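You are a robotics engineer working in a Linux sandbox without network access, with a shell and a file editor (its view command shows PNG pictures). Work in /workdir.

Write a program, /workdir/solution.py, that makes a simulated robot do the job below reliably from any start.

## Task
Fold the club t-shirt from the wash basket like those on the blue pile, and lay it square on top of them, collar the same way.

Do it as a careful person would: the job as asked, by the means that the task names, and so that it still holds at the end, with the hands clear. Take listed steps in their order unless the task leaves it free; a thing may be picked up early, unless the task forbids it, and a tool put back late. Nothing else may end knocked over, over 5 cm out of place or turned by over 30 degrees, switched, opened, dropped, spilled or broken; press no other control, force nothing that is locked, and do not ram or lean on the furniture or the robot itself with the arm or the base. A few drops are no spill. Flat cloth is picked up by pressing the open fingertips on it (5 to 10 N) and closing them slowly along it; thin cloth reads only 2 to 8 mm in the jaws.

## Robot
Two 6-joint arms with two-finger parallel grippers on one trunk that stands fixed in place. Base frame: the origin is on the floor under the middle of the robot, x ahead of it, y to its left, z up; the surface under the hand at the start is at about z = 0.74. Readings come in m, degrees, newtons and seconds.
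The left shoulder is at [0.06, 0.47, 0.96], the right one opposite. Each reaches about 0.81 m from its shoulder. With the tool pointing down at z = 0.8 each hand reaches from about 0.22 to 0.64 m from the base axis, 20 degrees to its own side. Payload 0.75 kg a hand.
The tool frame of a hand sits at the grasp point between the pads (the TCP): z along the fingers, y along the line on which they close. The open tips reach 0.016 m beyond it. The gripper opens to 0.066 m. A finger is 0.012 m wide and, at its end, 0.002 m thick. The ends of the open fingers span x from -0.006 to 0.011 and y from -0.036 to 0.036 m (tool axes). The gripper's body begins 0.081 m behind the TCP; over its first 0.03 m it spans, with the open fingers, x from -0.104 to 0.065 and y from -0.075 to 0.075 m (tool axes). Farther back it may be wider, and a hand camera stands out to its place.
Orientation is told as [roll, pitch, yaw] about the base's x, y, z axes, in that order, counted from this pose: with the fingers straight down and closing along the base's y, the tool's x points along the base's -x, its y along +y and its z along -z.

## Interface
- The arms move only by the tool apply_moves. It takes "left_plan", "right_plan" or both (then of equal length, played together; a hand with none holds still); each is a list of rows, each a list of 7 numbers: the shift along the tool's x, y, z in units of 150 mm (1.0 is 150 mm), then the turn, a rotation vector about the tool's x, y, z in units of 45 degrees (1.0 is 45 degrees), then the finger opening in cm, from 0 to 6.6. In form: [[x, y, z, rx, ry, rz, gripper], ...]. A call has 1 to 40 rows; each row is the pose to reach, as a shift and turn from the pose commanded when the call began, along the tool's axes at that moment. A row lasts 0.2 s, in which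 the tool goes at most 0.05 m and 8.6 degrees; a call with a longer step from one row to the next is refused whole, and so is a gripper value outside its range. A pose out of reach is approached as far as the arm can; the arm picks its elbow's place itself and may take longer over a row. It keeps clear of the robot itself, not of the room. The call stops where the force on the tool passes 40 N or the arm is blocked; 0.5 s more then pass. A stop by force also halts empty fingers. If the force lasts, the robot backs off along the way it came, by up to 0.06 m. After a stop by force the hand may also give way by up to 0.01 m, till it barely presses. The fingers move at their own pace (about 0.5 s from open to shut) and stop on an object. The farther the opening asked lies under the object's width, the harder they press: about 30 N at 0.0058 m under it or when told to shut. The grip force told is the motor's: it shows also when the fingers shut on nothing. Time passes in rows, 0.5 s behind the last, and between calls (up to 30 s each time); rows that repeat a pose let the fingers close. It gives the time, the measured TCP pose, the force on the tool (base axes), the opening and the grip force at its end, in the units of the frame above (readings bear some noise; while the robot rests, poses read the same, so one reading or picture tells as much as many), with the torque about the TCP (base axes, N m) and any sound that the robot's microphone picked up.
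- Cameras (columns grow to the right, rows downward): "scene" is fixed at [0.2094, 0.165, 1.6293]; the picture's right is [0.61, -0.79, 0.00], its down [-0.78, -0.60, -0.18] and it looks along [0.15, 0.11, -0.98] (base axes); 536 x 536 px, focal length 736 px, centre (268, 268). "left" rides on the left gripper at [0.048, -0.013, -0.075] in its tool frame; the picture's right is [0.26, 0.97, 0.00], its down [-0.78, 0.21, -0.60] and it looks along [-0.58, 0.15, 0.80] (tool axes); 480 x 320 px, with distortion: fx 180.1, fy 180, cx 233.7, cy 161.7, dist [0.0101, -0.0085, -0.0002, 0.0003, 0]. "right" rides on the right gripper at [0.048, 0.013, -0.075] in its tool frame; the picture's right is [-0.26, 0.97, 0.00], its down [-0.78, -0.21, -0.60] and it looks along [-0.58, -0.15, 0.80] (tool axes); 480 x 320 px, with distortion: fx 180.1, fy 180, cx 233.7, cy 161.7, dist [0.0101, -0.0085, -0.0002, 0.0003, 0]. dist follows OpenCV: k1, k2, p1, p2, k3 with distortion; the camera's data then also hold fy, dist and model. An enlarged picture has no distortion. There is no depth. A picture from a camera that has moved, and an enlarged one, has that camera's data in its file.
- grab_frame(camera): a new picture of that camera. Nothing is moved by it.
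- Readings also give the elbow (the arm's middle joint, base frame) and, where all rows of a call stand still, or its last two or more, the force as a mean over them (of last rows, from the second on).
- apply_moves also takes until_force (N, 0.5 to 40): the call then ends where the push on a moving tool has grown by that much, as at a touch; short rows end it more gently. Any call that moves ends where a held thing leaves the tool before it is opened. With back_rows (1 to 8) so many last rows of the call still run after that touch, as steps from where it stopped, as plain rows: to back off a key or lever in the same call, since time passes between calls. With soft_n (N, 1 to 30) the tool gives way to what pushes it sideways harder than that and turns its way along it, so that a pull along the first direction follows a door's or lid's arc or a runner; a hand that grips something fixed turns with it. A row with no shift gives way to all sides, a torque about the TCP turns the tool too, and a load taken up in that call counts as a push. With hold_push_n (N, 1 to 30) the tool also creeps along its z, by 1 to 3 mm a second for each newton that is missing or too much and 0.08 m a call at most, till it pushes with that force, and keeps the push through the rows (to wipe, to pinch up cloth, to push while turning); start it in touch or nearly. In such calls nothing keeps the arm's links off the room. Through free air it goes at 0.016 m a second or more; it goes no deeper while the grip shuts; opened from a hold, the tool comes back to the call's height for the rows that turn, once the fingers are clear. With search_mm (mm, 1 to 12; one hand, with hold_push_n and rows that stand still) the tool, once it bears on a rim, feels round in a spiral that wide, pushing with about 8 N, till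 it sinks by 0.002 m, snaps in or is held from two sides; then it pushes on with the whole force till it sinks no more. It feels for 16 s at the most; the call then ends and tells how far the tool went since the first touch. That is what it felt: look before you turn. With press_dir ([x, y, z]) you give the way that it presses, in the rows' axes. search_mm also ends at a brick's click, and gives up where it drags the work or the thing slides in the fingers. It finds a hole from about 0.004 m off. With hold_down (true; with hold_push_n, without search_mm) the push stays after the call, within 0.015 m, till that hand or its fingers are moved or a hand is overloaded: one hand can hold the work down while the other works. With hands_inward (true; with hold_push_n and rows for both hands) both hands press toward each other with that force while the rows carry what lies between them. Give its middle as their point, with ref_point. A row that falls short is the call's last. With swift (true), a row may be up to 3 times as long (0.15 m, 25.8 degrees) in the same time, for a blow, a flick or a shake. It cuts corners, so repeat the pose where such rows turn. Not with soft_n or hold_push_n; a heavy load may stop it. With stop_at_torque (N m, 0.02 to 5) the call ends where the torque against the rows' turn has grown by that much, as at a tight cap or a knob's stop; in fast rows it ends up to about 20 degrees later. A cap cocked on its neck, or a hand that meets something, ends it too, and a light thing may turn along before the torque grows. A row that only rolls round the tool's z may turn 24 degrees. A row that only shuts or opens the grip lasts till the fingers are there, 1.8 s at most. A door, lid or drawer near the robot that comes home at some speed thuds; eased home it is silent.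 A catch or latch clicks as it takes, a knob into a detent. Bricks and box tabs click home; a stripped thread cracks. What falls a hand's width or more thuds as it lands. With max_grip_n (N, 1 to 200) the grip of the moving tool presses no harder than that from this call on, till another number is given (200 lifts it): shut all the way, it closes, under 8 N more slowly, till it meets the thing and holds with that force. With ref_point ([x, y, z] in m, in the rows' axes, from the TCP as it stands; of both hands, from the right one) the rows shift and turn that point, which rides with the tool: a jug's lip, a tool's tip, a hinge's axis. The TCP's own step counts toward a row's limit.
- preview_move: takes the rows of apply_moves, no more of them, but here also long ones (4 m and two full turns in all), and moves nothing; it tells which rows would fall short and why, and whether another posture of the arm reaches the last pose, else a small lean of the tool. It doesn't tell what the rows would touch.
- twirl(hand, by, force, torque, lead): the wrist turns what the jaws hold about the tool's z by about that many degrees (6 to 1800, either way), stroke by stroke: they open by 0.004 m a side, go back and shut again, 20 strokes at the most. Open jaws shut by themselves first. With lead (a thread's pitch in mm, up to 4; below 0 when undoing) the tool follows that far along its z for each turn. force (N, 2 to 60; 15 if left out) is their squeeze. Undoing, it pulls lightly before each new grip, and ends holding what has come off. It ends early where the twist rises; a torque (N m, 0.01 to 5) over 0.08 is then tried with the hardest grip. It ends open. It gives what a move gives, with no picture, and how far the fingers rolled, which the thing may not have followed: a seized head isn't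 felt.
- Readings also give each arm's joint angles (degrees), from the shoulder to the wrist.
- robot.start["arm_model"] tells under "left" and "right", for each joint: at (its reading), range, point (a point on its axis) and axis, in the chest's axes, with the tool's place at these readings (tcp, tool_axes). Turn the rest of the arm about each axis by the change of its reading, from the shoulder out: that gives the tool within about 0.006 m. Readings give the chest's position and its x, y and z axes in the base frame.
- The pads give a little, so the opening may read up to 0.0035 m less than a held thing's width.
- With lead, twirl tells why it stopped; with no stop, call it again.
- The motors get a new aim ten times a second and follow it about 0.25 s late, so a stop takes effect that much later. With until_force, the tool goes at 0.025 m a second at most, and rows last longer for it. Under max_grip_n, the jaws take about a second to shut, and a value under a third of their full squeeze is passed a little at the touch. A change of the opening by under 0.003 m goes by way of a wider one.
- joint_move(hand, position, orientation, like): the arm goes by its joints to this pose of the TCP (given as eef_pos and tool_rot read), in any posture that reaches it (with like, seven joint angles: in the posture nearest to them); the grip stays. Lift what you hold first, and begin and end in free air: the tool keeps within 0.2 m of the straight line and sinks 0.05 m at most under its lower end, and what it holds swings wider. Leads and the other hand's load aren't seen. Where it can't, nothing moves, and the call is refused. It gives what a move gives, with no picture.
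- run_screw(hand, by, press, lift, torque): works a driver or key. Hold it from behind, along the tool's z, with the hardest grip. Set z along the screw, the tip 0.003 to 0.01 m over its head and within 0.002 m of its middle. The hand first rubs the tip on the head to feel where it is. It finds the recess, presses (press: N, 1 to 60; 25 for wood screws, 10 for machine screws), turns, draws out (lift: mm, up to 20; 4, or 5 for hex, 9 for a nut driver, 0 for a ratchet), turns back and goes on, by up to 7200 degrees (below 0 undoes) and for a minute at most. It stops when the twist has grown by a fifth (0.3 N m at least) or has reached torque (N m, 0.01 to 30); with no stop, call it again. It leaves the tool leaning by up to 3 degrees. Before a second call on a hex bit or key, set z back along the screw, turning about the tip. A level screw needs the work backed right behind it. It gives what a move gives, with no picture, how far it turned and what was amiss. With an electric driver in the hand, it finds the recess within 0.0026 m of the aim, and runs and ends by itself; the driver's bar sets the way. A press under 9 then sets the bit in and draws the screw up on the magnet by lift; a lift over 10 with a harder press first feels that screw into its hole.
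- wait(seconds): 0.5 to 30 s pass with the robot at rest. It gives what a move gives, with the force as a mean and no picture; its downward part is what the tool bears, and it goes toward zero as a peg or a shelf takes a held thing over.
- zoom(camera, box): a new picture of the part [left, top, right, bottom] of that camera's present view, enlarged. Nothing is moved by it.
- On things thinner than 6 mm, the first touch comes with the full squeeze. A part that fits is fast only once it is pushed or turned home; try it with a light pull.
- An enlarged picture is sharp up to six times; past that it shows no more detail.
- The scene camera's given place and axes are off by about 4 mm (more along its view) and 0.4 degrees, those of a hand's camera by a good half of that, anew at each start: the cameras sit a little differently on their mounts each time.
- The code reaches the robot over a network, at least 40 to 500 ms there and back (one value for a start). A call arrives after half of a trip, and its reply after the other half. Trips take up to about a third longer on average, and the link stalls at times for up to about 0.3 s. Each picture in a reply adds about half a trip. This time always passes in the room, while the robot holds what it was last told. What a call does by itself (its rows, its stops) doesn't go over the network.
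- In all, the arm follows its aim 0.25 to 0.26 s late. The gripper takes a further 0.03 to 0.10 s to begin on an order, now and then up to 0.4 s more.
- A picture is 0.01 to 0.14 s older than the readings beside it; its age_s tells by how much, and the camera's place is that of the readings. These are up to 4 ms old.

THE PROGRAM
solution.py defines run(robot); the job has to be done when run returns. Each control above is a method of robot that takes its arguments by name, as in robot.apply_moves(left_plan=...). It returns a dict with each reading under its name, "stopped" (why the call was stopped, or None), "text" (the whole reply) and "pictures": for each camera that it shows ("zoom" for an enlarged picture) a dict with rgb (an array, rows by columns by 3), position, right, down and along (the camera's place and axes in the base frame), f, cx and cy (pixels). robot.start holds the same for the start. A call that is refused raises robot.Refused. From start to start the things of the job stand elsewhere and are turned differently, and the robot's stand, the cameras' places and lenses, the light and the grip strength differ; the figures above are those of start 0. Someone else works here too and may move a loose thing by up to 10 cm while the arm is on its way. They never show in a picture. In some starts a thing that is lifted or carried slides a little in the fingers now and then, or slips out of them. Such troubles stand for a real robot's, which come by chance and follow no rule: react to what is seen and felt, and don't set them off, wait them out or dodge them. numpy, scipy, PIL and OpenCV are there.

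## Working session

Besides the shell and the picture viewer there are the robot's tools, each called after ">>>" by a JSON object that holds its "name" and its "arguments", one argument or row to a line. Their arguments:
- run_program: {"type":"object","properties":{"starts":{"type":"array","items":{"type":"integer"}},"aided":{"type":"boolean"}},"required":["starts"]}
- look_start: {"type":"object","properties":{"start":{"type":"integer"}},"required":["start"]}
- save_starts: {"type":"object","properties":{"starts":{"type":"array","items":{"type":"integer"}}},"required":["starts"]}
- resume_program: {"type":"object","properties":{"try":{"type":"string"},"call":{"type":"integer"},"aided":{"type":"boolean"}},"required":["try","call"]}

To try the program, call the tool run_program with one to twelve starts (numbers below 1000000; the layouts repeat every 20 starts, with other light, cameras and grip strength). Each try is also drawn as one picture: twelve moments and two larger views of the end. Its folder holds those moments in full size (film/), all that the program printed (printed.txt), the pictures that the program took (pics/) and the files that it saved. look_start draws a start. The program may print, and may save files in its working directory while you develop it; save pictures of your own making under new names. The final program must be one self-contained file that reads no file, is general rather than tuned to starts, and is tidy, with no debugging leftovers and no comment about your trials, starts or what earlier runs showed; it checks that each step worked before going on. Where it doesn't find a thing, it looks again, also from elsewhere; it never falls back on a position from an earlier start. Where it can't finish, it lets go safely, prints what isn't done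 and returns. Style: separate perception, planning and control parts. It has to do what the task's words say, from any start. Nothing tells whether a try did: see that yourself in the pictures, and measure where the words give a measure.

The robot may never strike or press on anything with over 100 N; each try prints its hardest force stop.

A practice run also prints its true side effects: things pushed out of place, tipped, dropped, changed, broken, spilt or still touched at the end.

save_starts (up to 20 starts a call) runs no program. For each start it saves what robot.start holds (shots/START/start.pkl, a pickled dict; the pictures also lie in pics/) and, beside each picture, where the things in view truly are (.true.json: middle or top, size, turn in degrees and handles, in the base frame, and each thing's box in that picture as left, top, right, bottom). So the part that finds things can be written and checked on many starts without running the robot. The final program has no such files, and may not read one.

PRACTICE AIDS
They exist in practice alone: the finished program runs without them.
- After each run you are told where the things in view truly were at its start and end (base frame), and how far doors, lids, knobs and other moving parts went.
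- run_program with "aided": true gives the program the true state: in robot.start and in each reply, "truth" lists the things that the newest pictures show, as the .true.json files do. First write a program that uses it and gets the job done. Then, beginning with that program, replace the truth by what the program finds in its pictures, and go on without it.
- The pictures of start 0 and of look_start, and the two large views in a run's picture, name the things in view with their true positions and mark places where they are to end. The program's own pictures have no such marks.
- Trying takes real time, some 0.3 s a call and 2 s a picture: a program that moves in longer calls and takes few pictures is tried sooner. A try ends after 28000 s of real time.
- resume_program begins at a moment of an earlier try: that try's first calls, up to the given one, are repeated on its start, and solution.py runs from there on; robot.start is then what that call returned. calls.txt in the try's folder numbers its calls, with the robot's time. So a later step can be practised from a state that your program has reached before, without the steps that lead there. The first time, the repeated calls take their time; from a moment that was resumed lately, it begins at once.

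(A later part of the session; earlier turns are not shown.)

View /workdir/runs/064_start255/film.png

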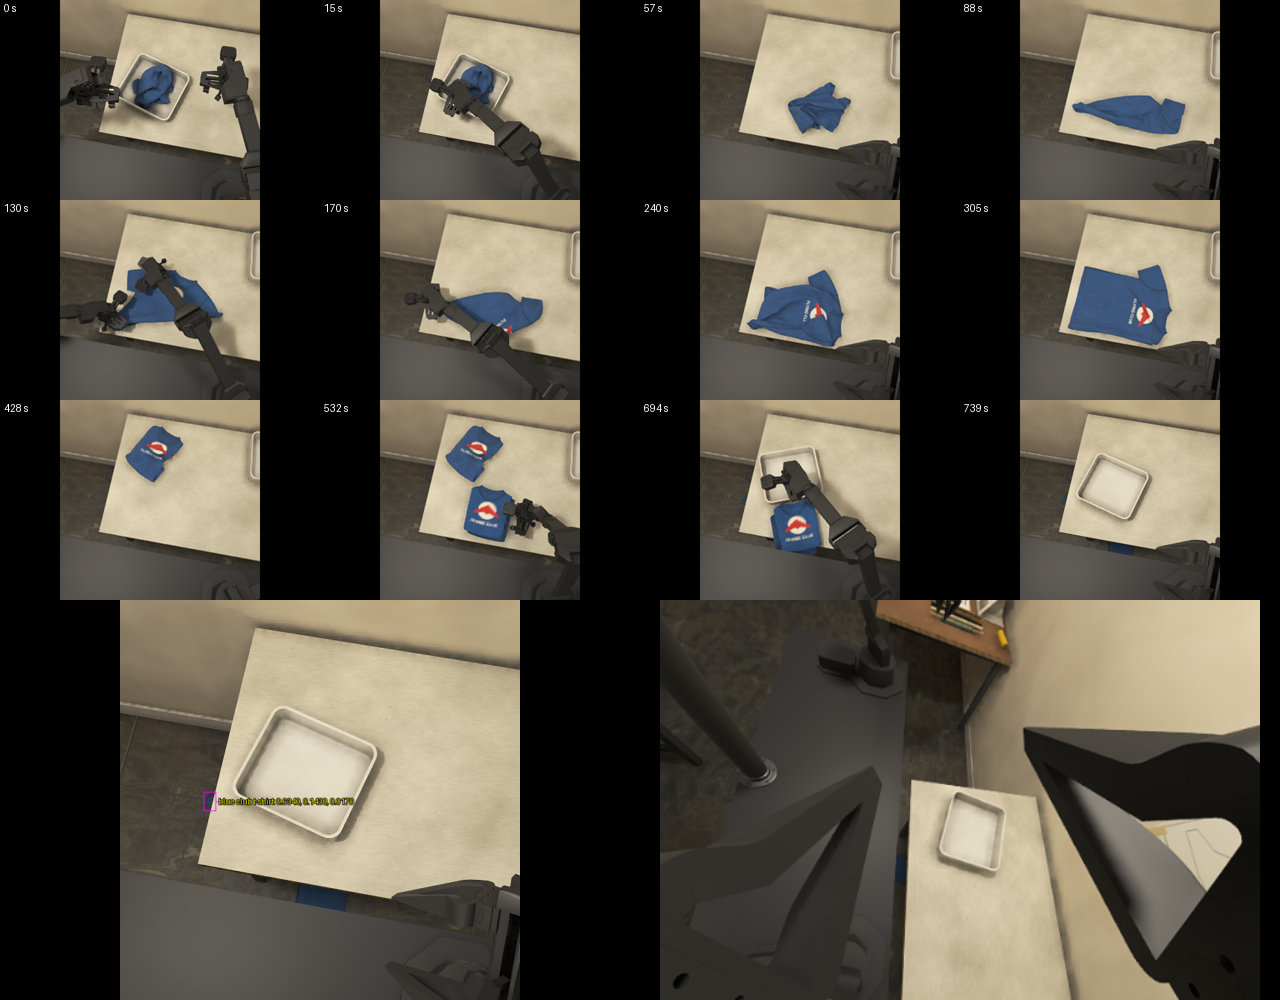

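```bash
cd /workdir; wc -l src/*.py; cat dev/X.txt; cat src/e_job.py
```

```text
   94 src/a_geometry.py
  661 src/b_perception.py
  462 src/c_planning.py
  249 src/d_control.py
  379 src/e_job.py
  129 src/z_debug.py
 1974 total
extra=.028, onward=-.03, stops=[(0,.07,1),(-.015,.115,1),(-.065,.11,.8),(-.115,.085,.5),(-.15,.055,.3),(-.165,.04,.3)],
inside=.024, side=.022, yaw=70, open=4.0, force=7.0, end=.007, h=(.10,.125,.125,.11,.085,.072), brush=-.012
# =============================================================================
# The job
# =============================================================================


class Job:
    """Each step looks first, acts on what it sees, and names the step that comes next."""

    MOST_STEPS, MOST_MISSES, MOST_FOLDS = 150, 8, 7

    def __init__(self, robot):
        self.hands = Hands(robot)
        self.table = self.plan = self.pile = self.pile_home = self.basket = self.basket_home = None
        self.shirt_xy = self.packet = self.top = None
        self.basket_away = self.pile_away = self.drawn_out = self.carried = False
        self.misses = self.smoothings = self.folds = self.shoves = self.pushes = 0
        self.veer, self.corrections = {}, []
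        self.undone = 'the shirt is not folded on the pile'

    def run(self):
        if self.work(dbg_resume(self) or self.survey) or self.work(self.tidy_up) or True: return log('END', _dbg.get('clock'), self.undone)  #DBG
        self.work(self.survey)
        self.work(self.tidy_up)
        if self.undone:
            print(f'Not done: {self.undone}.')
        for name, away in (('pile', self.pile_away), ('basket', self.basket_away)):
            if away:
                print(f'Not done: the {name} is not back in its place.')

    def work(self, step):
        """Take step after step. One that meets a setback is taken again, with empty hands."""
        self.misses = 0
        for _ in range(self.MOST_STEPS):
            if dbg_step(self, step): return  #DBG
            try:
                step, self.misses = step(), 0
            except Setback as setback:
                print(f'{step.__name__}: {setback}'[:100])
                log('SETBACK', setback)  #DBG
                self.misses += 1
                self.let_go()
            if step is None or self.misses > self.MOST_MISSES:
                return

    def let_go(self):
        """Put down whatever is still held, and lift the hands clear."""
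        for arm in sorted(self.hands.arms, key=lambda arm: (arm.holding, -arm.p[2])):
            for _ in range(2):
                try:
                    self.hands.put_down(arm)
                    break
                except Setback as setback:
                    print(f'letting go: {setback}'[:100])

    # --- looking ---

    def look(self, xy=None):
        """A view from high up: of the middle of the table, or of its part about a point."""
        right = self.hands.right
        joints = OVERVIEW_JOINTS if xy is None else lookout_joints(right.kinematics, xy)
        self.hands.travel({self.hands.left: REST['left'], right: right.kinematics.pose(joints, OPEN)})
        self.hands.pause()
        view = self.hands.view('right')
        _, usual = min(self.corrections, key=lambda c: length(c[0] - view.position), default=(None, None))
        register(view, self.table, self.basket, usual)
        self.corrections.append((view.position, view.correction[:3] @ view.axes))
        return view

    def views(self, xy):
        """Views to search through, beginning with the best one for a point."""
        overview_first = xy is None or xy[1] > -0.33
        spots = [None, xy] if overview_first else [xy, None]
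        for spot in spots + [(0.5, y) for y in (-0.45, -0.75, -0.1)]:
            try:
                yield self.look(spot)
            except Setback as setback:
                print(f'looking: {setback}'[:100])

    def enlarged(self, view, xy):
        closer = self.hands.view('right', view.box_around(xy))
        closer.correct(view.correction)
        return closer

    def see_shirt(self, thickness):
        best = None
        for view in self.views(self.shirt_xy):
            for cloth in find_cloths(view, self.table, thickness, self.pile)[:1]:
                closer = self.enlarged(view, cloth.cells[::9])
                cloth = (find_cloths(closer, self.table, thickness, self.pile) + [cloth])[0]
                cloth.view = closer  #DBG
                if best is None or cloth.area > best.area:
                    best = cloth
                if cloth.hidden_edge < 0.12:
                    self.shirt_xy = cloth.centre
                    return cloth
        if best is None:
            raise Setback('the shirt is not in sight')
        return best

    def see_pile(self, thickness=PILE):
        """Measure the pile: the cloth that lies nearest to where it is expected."""
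        expected = np.array([0.4, self.table.left - 0.95]) if self.pile is None else self.pile.place.xy

        def found(view):
            cloths = find_cloths(view, self.table, thickness)
            cloth = min(cloths, key=lambda cloth: cloth.distance(expected), default=None)
            return cloth if cloth and cloth.distance(expected) < 0.3 and cloth.hidden_edge < 0.08 else None

        for view in self.views(expected):
            cloth = found(view)
            if cloth:
                closer = self.enlarged(view, cloth.cells[::9])
                pile = Folded(found(closer) or cloth, self.pile and self.pile.place.yaw)
                show_folded('pile' if thickness == PILE else 'top', closer, pile, self.pile)  #DBG
                if pile.emblem or self.pile:
                    return pile
        raise Setback('the pile is not in sight')

    def follow(self, *things):
        """Find folded things again, all from one pose so that their places agree; None if one is lost."""
        for view in self.views(np.mean([thing.place.xy for thing in things], axis=0)):
            found = [thing.follow(self.enlarged(view, thing.surroundings(0.06)), self.table) for thing in things]
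            if all(found):
                show_pair(found[0].cloth.view, found[0], found[-1])  #DBG
                return found
        return None

    def faults(self, folded):
        """The flaws that are worth folding anew for; the more folds were made, the fewer are."""
        log('NOTE', ', '.join(f'{k} {v:.1f}' for k, v in flaws(folded, self.pile).items() if v > 0.75) or 'fine')  #DBG
        if LOOSE: return [name for name, share in flaws(folded, self.pile).items() if share > LOOSE]  #DBG
        return [name for name, share in flaws(folded, self.pile).items() if share > 0.88 + 0.12 * self.folds]

    def see_basket(self):
        for view in self.views(self.basket.xy):
            basket = find_basket(view, self.basket.xy, 0.22)
            show('basket', view, Patch.around(self.basket.xy, 0.32, 0.0025), None, [basket.to_table(basket_rim())] if basket else [], h=0.06)  #DBG
            if basket:
                self.basket = basket
                return view
        raise Setback('the basket is not in sight')

    # --- moving things about ---

    def shove(self, places):
        """Slide the folded shirt through the places."""
        arm, path = self.hands.right, self.plan.shove_path(places)
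        self.hands.bear_on(path[0])
        try:
            self.hands.shove(path)
        finally:
            turned = wrap(bearing(arm.axes[:2, 1]) - bearing(path[0].axes[:2, 1]))
            self.packet.place = Place(arm.p[:2], places[0].yaw + turned).shifted(*-Planner.THICK_END)

    def push_pile(self, goal):
        """Push the pile, with what lies on it, to the goal, learning on the way how it answers to the hand."""
        aim, route, manner = goal, None, None
        for slack in np.linspace(0.7, 1.6, 16):
            self.top, = self.follow(self.top) or [self.see_pile(self.top.thickness)]
            self.pile.place = place = self.top.place
            ahead, aside = place.xy - goal.xy
            if route: log('NOTE', f'push err {((place.xy - route[-1].xy) * 1000).round().astype(int)} {place.yaw - route[-1].yaw:.1f}')  #DBG
            if route and length(route[-1].xy - route[0].xy) > 0.1:
                self.veer[manner] = np.clip(self.veer[manner] + 0.7 * (place.yaw - route[-1].yaw), -7, 7)
            if route and abs(route[-1].xy[1] - aim.xy[1]) < 0.01:
                aim = aim.shifted(0, np.clip(-aside, -0.02, 0.02))
            abreast = abs(aside) < 0.02 * slack
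            if abreast and abs(ahead) < 0.022 * slack and abs(place.yaw - goal.yaw) < 8 * slack:
                return
            run_up = goal.shifted(0, 0.16 * np.sign(-0.3 - goal.xy[1]))
            hand, route = self.plan.push_route(place, run_up if abreast else aim)
            arm, manner = getattr(self.hands, hand), (hand, route[-1].xy[1] > place.xy[1])
            path = self.plan.push_path(arm.kinematics, route, self.pile.wide, self.veer.setdefault(manner, 0.0))
            self.pile_away = True
            self.hands.push(arm, path, self.top.cloth)
            self.pile.place = self.top.place = route[-1]
        raise Setback('the pile does not go where it is pushed')

    def slide_basket(self, goal):
        """Slide the basket by its near wall as far toward the goal as one hand can."""
        hands = self.hands
        hand, route = self.plan.basket_route(self.basket, goal)
        arm = getattr(hands, hand)
        wall = at(self.basket.to_table(Planner.BASKET_WALL), 0.042)
        axes = arm.kinematics.level(wall, self.basket.yaw + (90 if hand == 'right' else -90), 10)
        hands.hover({arm: Pose(wall, axes, 5.0)}, 0.06)
        if not self.basket_away:
            now = find_basket(hands.view('scene'), self.basket.xy) or self.basket
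            if length(now.xy - self.basket.xy) > 0.012 or abs(now.yaw - self.basket.yaw) > 6:
                self.basket = self.basket_home = now
                raise Setback('the basket has been moved')
        lag = arm.lag
        hands.move({arm: [Pose(wall - lag), Pose(opening=SHUT)]}, 0.025)
        if not arm.holding:
            raise Setback("the basket's wall was missed")
        self.basket_away = True
        poses = [Pose(at(place.to_table(Planner.BASKET_WALL), 0.05) - lag,
                      turn(UP, place.yaw - self.basket.yaw) @ axes) for place in [self.basket] + route]
        try:
            hands.move({arm: poses + [Pose(poses[-1].p - 0.008 * UP)]}, 0.035)
        finally:
            self.basket = Place(arm.p[:2], route[-1].yaw).shifted(-Planner.BASKET_WALL[0])
        hands.release([arm], 3.5)

    # --- the steps ---

    def survey(self):
        hands = self.hands
        lookout = lookout_joints(hands.right.kinematics, (0.5, -0.7))
        hands.travel({hands.left: REST['left'], hands.right: hands.right.kinematics.pose(lookout, OPEN)})
        view = hands.view('scene')
        self.table = find_table(view)
        self.plan = Planner(hands.left.kinematics, hands.right.kinematics, self.table)
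        heaps = find_cloths(view, self.table, PILE)
        self.shirt_xy = heaps[0].centre if heaps else np.array([self.table.near + 0.25, self.table.left - 0.25])
        self.basket = find_basket(view, self.shirt_xy)
        if self.basket is None:
            self.basket = Place(self.shirt_xy, 0.0)
            self.see_basket()
        self.basket_home = self.basket
        self.pile = self.see_pile()
        self.pile_home = self.pile.place
        log(self.table)  #DBG
        return self.park_basket

    def park_basket(self):
        if self.basket_away or self.misses:
            self.see_basket()
        if not self.basket_away:
            self.basket_home = self.basket
        if length(self.basket.xy - self.plan.parking.xy) < 0.05:
            self.shirt_xy = self.basket.xy
            return self.spread
        self.slide_basket(self.plan.parking)
        return self.park_basket

    def take_out(self, cloth):
        """Grasp the top of the heap in the basket and draw it out over the table."""
        hands, arm = self.hands, self.hands.right
        xy = self.basket.to_table(np.clip(self.basket.to_own(cloth.centre), -0.05, 0.05))
        top = Pose(at(xy, 0.07), arm.kinematics.level(at(xy, 0.07), 0, 60), 6.0)
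        hands.hover({arm: top}, 0.06)
        for deeper in (0, 0.02, 0.036):
            hands.move({arm: [Pose(top.p - deeper * UP, opening=6.0), Pose(opening=SHUT)]}, 0.025)
            if arm.holding:
                return hands.drag(arm, self.plan.drag_path(0.3, self.pile))
        raise Setback('the shirt in the basket was missed')

    def spread(self):
        """One move toward a shirt that lies flat, front up, with its hem to the left."""
        hands, plan = self.hands, self.plan
        cloth = self.see_shirt(FLAT)
        self.shirt_xy = None
        if np.all(np.abs(self.basket.to_own(cloth.centre)) < BASKET_SIZE / 2):
            self.drawn_out = None
            self.take_out(cloth)
            return self.spread
        lie = read_lie(cloth)
        moves = plan.spreading_moves(lie, self.drawn_out, self.smoothings)
        if not moves:
            raise OutOfReach('the shirt is out of reach')
        move = moves[self.misses // 2 % len(moves)]
        show_lie(self, lie, move)  #DBG
        hands.pinch(dict(zip(hands.arms[::-1], move.grips[::-1])), cloth)
        self.drawn_out = move.name == 'drag'
        if plan.fold_grips(lie):
            self.smoothings = 0 if move.name == 'fold' else self.smoothings + 1
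        if move.name == 'drag':
            hands.drag(hands.right, plan.drag_path(0.5, self.pile))
        elif move.name == 'fold':
            hands.lay(plan.thirds_path(hands.span + 0.012), 0.03, 4.0, 0.01)
            self.folds += 1
            return self.halve
        else:
            hands.lay(plan.lay_path(move, hands.span))
        return self.spread

    def halve(self):
        """Fold the strip in half."""
        hands = self.hands
        strip = Folded(self.see_shirt(STRIP), Planner.STRIP_BEARING)
        show_folded('strip', strip.cloth.view, strip)  #DBG
        if strip.long < Planner.SHORTEST_STRIP:
            return self.stage
        if self.faults(strip):
            return self.spread
        grips, path = self.plan.half_fold(strip, self.pile)
        if RESUME and strip.place.xy[1] < -0.2: grips, path = dbg_predrag(self, strip)  #DBG
        shifts = hands.pinch(dict(zip(hands.arms, grips)), strip.cloth)
        hands.lay(shifted(path, shifts), 0.03, 4.0, 0.01, X['onward'] * strip.place.axes[0])
        if RESUME and strip.place.xy[1] < -0.2: return self.halve  #DBG
        return self.stage

    def stage(self):
        """Turn the folded shirt's collar the pile's way and slide it to where both hands reach its fold."""
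        self.packet = Folded(self.see_shirt(PACKET), self.packet.place.yaw if self.packet else Planner.STRIP_BEARING)
        show_folded('packet', self.packet.cloth.view, self.packet)  #DBG
        if self.faults(self.packet) or self.packet.long > Planner.SHORTEST_STRIP:
            self.packet = None
            return self.spread
        route = self.plan.staging_route(self.packet, self.pile)
        if length(route[0].xy - route[-1].xy) > 0.06:
            self.shove(route)
            return self.stage
        self.pile = self.top = self.see_pile()
        self.pile_home, self.shoves = self.pile_home if self.pushes else self.pile.place, 0
        return self.fetch_pile

    def fetch_pile(self):
        """Bring the pile within reach of both hands."""
        self.pushes += 1
        self.push_pile(self.plan.meeting_place(self.packet))
        return self.stack

    def stack(self):
        """Line the folded shirt up with the pile's collar, then draw it onto the pile."""
        hands, plan = self.hands, self.plan
        packet, pile = self.follow(self.packet, self.pile) or (None, None)
        if packet is None or length(packet.place.xy - pile.place.xy) < pile.long - 0.02:
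            return self.inspect if self.carried else self.start_over
        self.packet, self.pile = packet, pile
        route = plan.lining_route(packet, pile, 0.9 + 0.3 * (self.shoves + self.misses))
        if route:
            self.shove(route)
            self.shoves += 1
            return self.stack
        shifts = hands.pinch(dict(zip(hands.arms, plan.stack_grips(packet))), packet.cloth)
        path = shifted(plan.stack_path(packet, pile, [arm.told.axes for arm in hands.arms]), shifts)
        self.carried = True
        hands.lay(path, 0.03, 4.0, 0.01, X['brush'] * pile.place.axes[0])
        return self.inspect

    def inspect(self):
        """Check that the shirt lies neatly on the pile."""
        astray = find_cloths(self.look(self.pile.place.xy), self.table, STACK, self.pile)
        if not astray:
            self.top = self.see_pile(STACK)
        faults = ['beside the pile'] if astray else self.faults(self.top)
        if faults and self.folds < self.MOST_FOLDS:
            return self.start_over
        self.undone = faults and 'the shirt does not lie neatly on the pile (' + ', '.join(faults) + ')'
        return self.return_pile if self.pile_away else None

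    def return_pile(self):
        self.push_pile(self.pile_home)
        self.pile_away = False
        return self.inspect if self.carried else self.spread

    def tidy_up(self):
        """Bring the pile and the basket back to their places."""
        if self.pile_away and self.misses < self.MOST_MISSES / 2:
            self.return_pile()
        return self.return_basket if self.basket_away else None

    def return_basket(self):
        self.see_basket()
        if length(self.basket.xy - self.basket_home.xy) < 0.025 and abs(self.basket.yaw - self.basket_home.yaw) < 12:
            self.basket_away = False
            return None
        self.slide_basket(self.basket_home)
        return self.return_basket

    def start_over(self):
        """Take the shirt away from the pile, to spread and fold it anew."""
        hands, arm = self.hands, self.hands.right
        view = self.look(self.pile.place.xy)
        loose = find_cloths(view, self.table, PILE, self.pile)
        if not loose and not self.carried:
            raise Setback('the shirt is not in sight')
        grip = self.plan.retrieving_grip(loose[0] if loose else None, self.pile)
        for cloth in find_cloths(view, self.table, PILE)[:1]:
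            hands.pinch({arm: grip}, cloth)
            hands.drag(arm, self.plan.retrieving_path())
        self.packet, self.top, self.drawn_out, self.carried = None, self.pile, None, False
        return self.return_pile


def run(robot):
    Job(robot).run()
```

```bash
cd /workdir; cat src/a_geometry.py src/d_control.py
```

```text
"""Fold the t-shirt from the wash basket and lay it on the pile.

The basket is slid aside and the shirt is drawn out, spread face up, folded in
thirds and in half with both hands, and dragged onto the pile; the basket goes
back to its place. The file has five parts: geometry, perception, planning,
control and the job itself.
"""
from copy import copy
from typing import NamedTuple

import cv2
import numpy as np
from scipy import ndimage
from scipy.optimize import least_squares
from scipy.spatial import cKDTree
from scipy.spatial.transform import Rotation

# =============================================================================
# Geometry (metres and degrees; heights count from the table top)
# =============================================================================

TABLE_Z = 0.74
UP = np.array([0.0, 0.0, 1.0])
TOOL_DOWN = np.diag([-1.0, 1.0, -1.0])


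class Setback(Exception):
    """A step did not work out; the job looks again and carries on from there."""


def length(v):
    return np.linalg.norm(v, axis=-1)


def unit(v):
    v = np.asarray(v, float)
    return v / np.maximum(length(v), 1e-9)[..., None]


def heading(degrees):
    return np.array([np.cos(np.radians(degrees)), np.sin(np.radians(degrees))])


def bearing(v):
    return float(np.degrees(np.arctan2(v[1], v[0])))


def wrap(degrees, period=360):
    return (degrees + period / 2) % period - period / 2


def at(xy, height):
    return np.array([xy[0], xy[1], TABLE_Z + height])


def turn(axis, degrees):
    return cv2.Rodrigues(unit(axis) * np.radians(degrees))[0]


def pointing(yaw, tilt=0.0, roll=0.0):
    """Tool axes with the fingers closing square to `yaw`, tilted toward it and rolled to its left."""
    return turn(UP, yaw) @ turn([1, 0, 0], roll) @ turn([0, -1, 0], tilt) @ TOOL_DOWN


def depth_in(corners, points):
    """How far inside the polygon each point lies; negative outside it."""
    ring = np.float32(corners)
    return np.array([cv2.pointPolygonTest(ring, tuple(p), True) for p in np.atleast_2d(points).tolist()])


def angle_between(a, b):
    return np.degrees(np.arccos(np.clip((np.sum(a * b) - 1) / 2, -1, 1)))


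class Place(NamedTuple):
    """A point on the table with a direction: own x along it, own y to its left."""
    xy: np.ndarray
    yaw: float

    @property
    def axes(self):
        return np.array([heading(self.yaw), heading(self.yaw + 90)])

    def to_table(self, points):
        return self.xy + np.asarray(points) @ self.axes

    def to_own(self, points):
        return (np.asarray(points) - self.xy) @ self.axes.T

    def mirror(self, points):
        return self.to_table(self.to_own(points) * [1, -1])

    def shifted(self, x, y=0.0):
        return Place(self.to_table([x, y]), self.yaw)
# =============================================================================
# Control
# =============================================================================


class Arm:
    """One arm's last readings and the pose it was last told."""

    def __init__(self, hand, reply):
        self.hand, self.kinematics = hand, Kinematics(hand)
        self.read(reply)
        self.told = Pose(self.p + 0.006 * UP, TOOL_DOWN, OPEN)
        self.told_is_guess = True
        self.table_offset = 0.002

    def read(self, reply):
        self.p = np.array(reply[f'{self.hand}_eef_pos'])
        turned = Rotation.from_euler('xyz', reply[f'{self.hand}_tool_rot'], degrees=True)
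        self.axes = turned.as_matrix() @ TOOL_DOWN
        self.gap = reply[f'{self.hand}_finger_gap']
        self.force = np.array(reply[f'{self.hand}_ft_force'])
        self.joints = list(reply[f'{self.hand}_joint angles'])

    @property
    def lag(self):
        return self.p - self.told.p

    @property
    def holding(self):
        return self.told.opening == SHUT and self.gap > 0.0007

    def row(self, pose):
        shift = self.told.axes.T @ (pose.p - self.told.p) / 0.15
        swing = Rotation.from_matrix(self.told.axes.T @ pose.axes).as_rotvec(degrees=True) / 45
        return [float(value) for value in (*shift, *swing, pose.opening)]

    def raised(self, height, xy=(0, 0)):
        return Pose(self.told.p + [*xy, height])


class Hands:
    """Moves the arms, takes the pictures, and checks each grip."""

    def __init__(self, robot):
        self.robot = robot
        self.left, self.right = Arm('left', robot.start), Arm('right', robot.start)
        self.arms = self.left, self.right

    @property
    def span(self):
        return length((self.left.p - self.right.p)[:2])

    def play(self, paths, swift=False):
        """Run one pose a row for each arm. A call that ends early is a setback."""
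        count = max(len(path) for path in paths.values())
        paths = {arm: path + path[-1:] * (count - len(path)) for arm, path in paths.items()}
        for first in range(0, count, 40):
            chunks = {arm: path[first:first + 40] for arm, path in paths.items()}
            plans = {f'{arm.hand}_plan': [arm.row(pose) for pose in chunk] for arm, chunk in chunks.items()}
            t0 = _time.time()  #DBG
            try:
                reply = self.robot.apply_moves(swift=swift, **plans)
            except self.robot.Refused as refusal:
                raise Setback(f'a move was refused: {refusal}') from refusal
            trouble = reply['stopped'] or 'out of reach' in reply['text'] and 'a pose was out of reach'
            for arm in self.arms:
                arm.read(reply)
            for arm, chunk in chunks.items():
                opening = SHUT if arm.gap < 0.012 else min(100 * arm.gap, OPEN)
                arm.told = Pose(arm.p, arm.axes, opening) if trouble else chunk[-1]
                arm.told_is_guess |= bool(trouble)
                log(f"  {reply['clock']:.1f} {arm.hand[0]} {chunk[-1].p} e{((arm.p - chunk[-1].p) * 1000).round().astype(int)} F{arm.force.round().astype(int)} tilt {np.degrees(np.arccos(-arm.told.axes[2, 2].clip(-1, 1))):.0f} gap {arm.gap * 1000:.1f} q{np.delete(reply[arm.hand + '_joint angles'], 2).round().astype(int)} t{_time.time() - t0:.0f}")  #DBG
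            _dbg['clock'] = reply['clock']; _dbg['calls'] = _dbg.get('calls', 0) + 1  #DBG
            if trouble: log('TEXT', [l for l in reply['text'].splitlines() if not l.startswith(('left_', 'right_', 'chest', 'clock', 'truth'))])  #DBG
            arrived = all(length(arm.p - path[-1].p) < 0.025 for arm, path in chunks.items())
            if trouble and not (arrived and (swift or not reply['stopped'])):
                raise Setback(trouble)

    def anchor(self, arm):
        """Rows count from the pose last commanded. Where that is not known, command the present one."""
        angles = Rotation.from_matrix(arm.axes @ TOOL_DOWN).as_euler('xyz', degrees=True)
        here = Pose(arm.p + 0.01 * UP, arm.axes, arm.told.opening)
        try:
            reply = self.robot.joint_move(hand=arm.hand, position=here.p.tolist(), orientation=angles.tolist(),
                                          like=arm.joints)
        except self.robot.Refused as refusal:
            log('ANCHOR refused', refusal)  #DBG
            return
        arm.read(reply)
        log('ANCHOR', arm.hand, reply['clock'], reply['stopped'], ((arm.p - here.p) * 1000).round(), angle_between(arm.axes, here.axes))  #DBG
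        arm.told, arm.told_is_guess = here, bool(reply['stopped'])

    def move(self, goals, step=0.04):
        """Go in straight lines through the goals, of which each arm has the same number."""
        paths = {arm: [arm.told] for arm in goals}
        for leg in zip(*goals.values()):
            count = 1
            while True:
                lines = {arm: arm.kinematics.line(paths[arm][-1], goal, count)
                         for arm, goal in zip(goals, leg)}
                excess = max(coarseness(paths[arm][-1:] + lines[arm], step, 8.0) for arm in goals)
                if excess <= 1:
                    break
                if count > 60:
                    raise OutOfReach('no smooth way leads there')
                count = max(count + 1, int(count * excess))
            for arm in goals:
                paths[arm] += lines[arm]
        self.play({arm: path[1:] for arm, path in paths.items()})

    def move_both(self, pairs, step=0.04):
        self.move(dict(zip(self.arms, zip(*pairs))), step)

    def travel(self, goals):
        """Take empty hands quickly through free air. Near each other they only draw in or reach out."""
        ends = [goals.get(arm, arm.told).p for arm in self.arms]
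        crowded = length(self.left.p - self.right.p) < 0.28, length(ends[0] - ends[1]) < 0.28
        paths = {}
        for arm, goal in goals.items():
            if arm.told_is_guess:
                self.anchor(arm)
            if coarseness([arm.told, goal], 0.002, 0.5) > 1 or goal.opening != arm.told.opening:
                paths[arm] = arm.kinematics.flight(arm.told, goal, *crowded)
        if paths:
            self.play(paths, swift=True)

    def pause(self):
        """Let the arms come to rest."""
        self.robot.wait(seconds=0.6)

    def view(self, camera, box=None):
        reply = self.robot.grab_frame(camera=camera) if box is None else self.robot.zoom(camera=camera, box=box)
        picture = reply['pictures'][camera if box is None else 'zoom']
        note_truth(reply)  #DBG
        if camera == 'scene':
            return View(picture)
        return View(picture, camera, getattr(self, camera).told.opening)

    def hover(self, spots, above):
        """Bring each hand to that height over its spot, coming down last so that it lags little."""
        self.travel({arm: spot._replace(p=spot.p + (above + 0.07) * UP) for arm, spot in spots.items()})
        self.move({arm: [spot._replace(p=spot.p + above * UP)] for arm, spot in spots.items()})

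    def press(self, points, force=6.0):
        """Lower the hovering hands onto the points until the fingertips bear on what is there."""
        sag = {arm: arm.lag[2] for arm in points}

        def over(arm, height):
            return Pose(points[arm] - [*arm.lag[:2], sag[arm]] + height * UP)

        self.move({arm: [over(arm, arm.p[2] - p[2]), over(arm, 0.016)] for arm, p in points.items()}, 0.03)
        free = {arm: arm.force[2] for arm in points}
        self.move({arm: [over(arm, arm.table_offset - 0.002)] for arm in points}, 0.012)
        for _ in range(8):
            light = [arm for arm in points if arm.force[2] - free[arm] < force - 2.5]
            if not light:
                break
            self.move({arm: [arm.raised(-0.0028)] for arm in light})
        else:
            raise Setback('the fingers met nothing')
        excess = {arm: arm.force[2] - free[arm] - force for arm in points}
        if max(excess.values()) > 3:
            self.move({arm: [arm.raised(excess[arm] / 2500)] for arm in points if excess[arm] > 3})

    def correction(self, arm, cloth, xy):
        """How far from a point of the map the hovering hand's own camera finds the cloth."""
        shift, misfit = shift_seen(self.view(arm.hand), cloth, xy)
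        log('shift', arm.hand, shift, round(float(misfit), 3))  #DBG
        if misfit > 0.2:
            raise Setback('the cloth is not where it was seen')
        return np.append(shift, 0)

    def pinch(self, grips, cloth):
        """Pinch up cloth at the grips, each corrected by a close look; gives the corrections."""
        spots = {}
        for arm, grip in grips.items():
            axes = arm.kinematics.grip_axes(grip)
            spots[arm] = Pose(at(grip.xy, grip.height + tip_drop(axes, grip.opening)), axes, grip.opening)
        self.hover(spots, 0.035 + cloth.cover.thickness)
        points = {arm: spots[arm].p + self.correction(arm, cloth, grip.xy) for arm, grip in grips.items()}
        self.press(points, max(grip.force for grip in grips.values()))
        self.move({arm: [Pose(opening=SHUT)] for arm in grips})
        for arm, grip in grips.items():
            if arm.gap < grip.bulk:
                deeper = arm.raised(-0.0015 if arm.force[2] < grip.force + 2 else 0.0)
                self.move({arm: [deeper._replace(opening=grip.opening + 0.6), Pose(opening=SHUT)]})
            arm.table_offset = np.clip(arm.p[2] - points[arm][2], -0.006, 0.008)
        if not all(arm.holding for arm in grips):
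            raise Setback('a pinch came up empty')
        return [points[arm] - spots[arm].p for arm in grips]

    def release(self, arms, opening=5.0, apart=0.0, onward=(0, 0)):
        """Open the hands, brush the pinched cloth over by moving onward, and lift them off, drawing apart."""
        away = apart * unit((self.left.told.p - self.right.told.p)[:2])
        self.move({arm: [Pose(opening=opening), arm.raised(0.004, onward),
                         arm.raised(0.12, onward + (away if arm is self.left else -away))] for arm in arms})

    def put_down(self, arm):
        """Lower what the hand may still hold onto the table, and lift the hand clear."""
        other = self.left if arm is self.right else self.right
        if arm.holding and arm.p[2] > TABLE_Z + 0.14:
            if not other.holding:
                self.travel({other: REST[other.hand]})
            self.move({arm: [Pose(at(arm.p if other.holding else BETWEEN_HANDS, 0.04))]})
        if arm.p[2] < TABLE_Z + 0.27:
            self.move({arm: [arm.raised(0.01)]})
            self.release([arm], max(arm.told.opening, 4.0))

    def drag(self, arm, path):
        """Hang what the hand holds at the head of the path and draw it out along the rest."""
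        if arm.told.p[2] < TABLE_Z + 0.25:
            self.move({arm: [Pose(at(arm.told.p, 0.25))]}, 0.048)
        self.play({arm: arm.kinematics.sweep(arm.told, path[0], 0.048, 8.3)})
        self.move({arm: path[1:]}, 0.045)
        self.release([arm], 6.0)

    def lay(self, path, step=0.04, opening=5.0, apart=0.03, onward=(0, 0)):
        """Hang what both hands hold at the head of the path and lay it down along the rest."""
        self.move_both(path[:2])
        self.move_both(path[2:], step)
        self.release(self.arms, opening, apart, onward)

    def bear_on(self, spot):
        """Press the open right hand on the folded shirt."""
        self.hover({self.right: spot}, 0.05)
        self.press({self.right: spot.p + 0.013 * UP})

    def shove(self, path):
        """Slide what the right hand bears on, at the head of the path, along the rest."""
        arm = self.right
        offset, lag = arm.told.p - path[0].p, arm.lag
        self.move({arm: [pose._replace(p=pose.p + offset) for pose in path[1:]]}, 0.03)
        short = (lag - arm.lag)[:2]
        self.move({arm: [arm.raised(0.0, short), arm.raised(0.11, short)]})

    def push(self, arm, path, cloth):
        """Set the open hand down beside the cloth, at the head of the path, and run it just over the table."""
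        def aim(pose, above=0.0):
            return pose._replace(p=pose.p + (above - np.clip(arm.lag[2], -0.03, 0.004)) * UP)

        self.hover({arm: path[0]}, 0.035 + cloth.cover.thickness)
        head = path[0]._replace(p=path[0].p + self.correction(arm, cloth, path[1].p[:2]) * [0, 1, 0])
        free = arm.force[2]
        self.move({arm: [aim(head, arm.p[2] - head.p[2]), aim(head, 0.024)]}, 0.02)
        if arm.force[2] - free > 7:
            raise Setback('the fingers came down on something')
        for pose in [head] + path[1:]:
            self.move({arm: [aim(pose)]}, 0.025)
        self.move({arm: [arm.raised(0.14)]})
```

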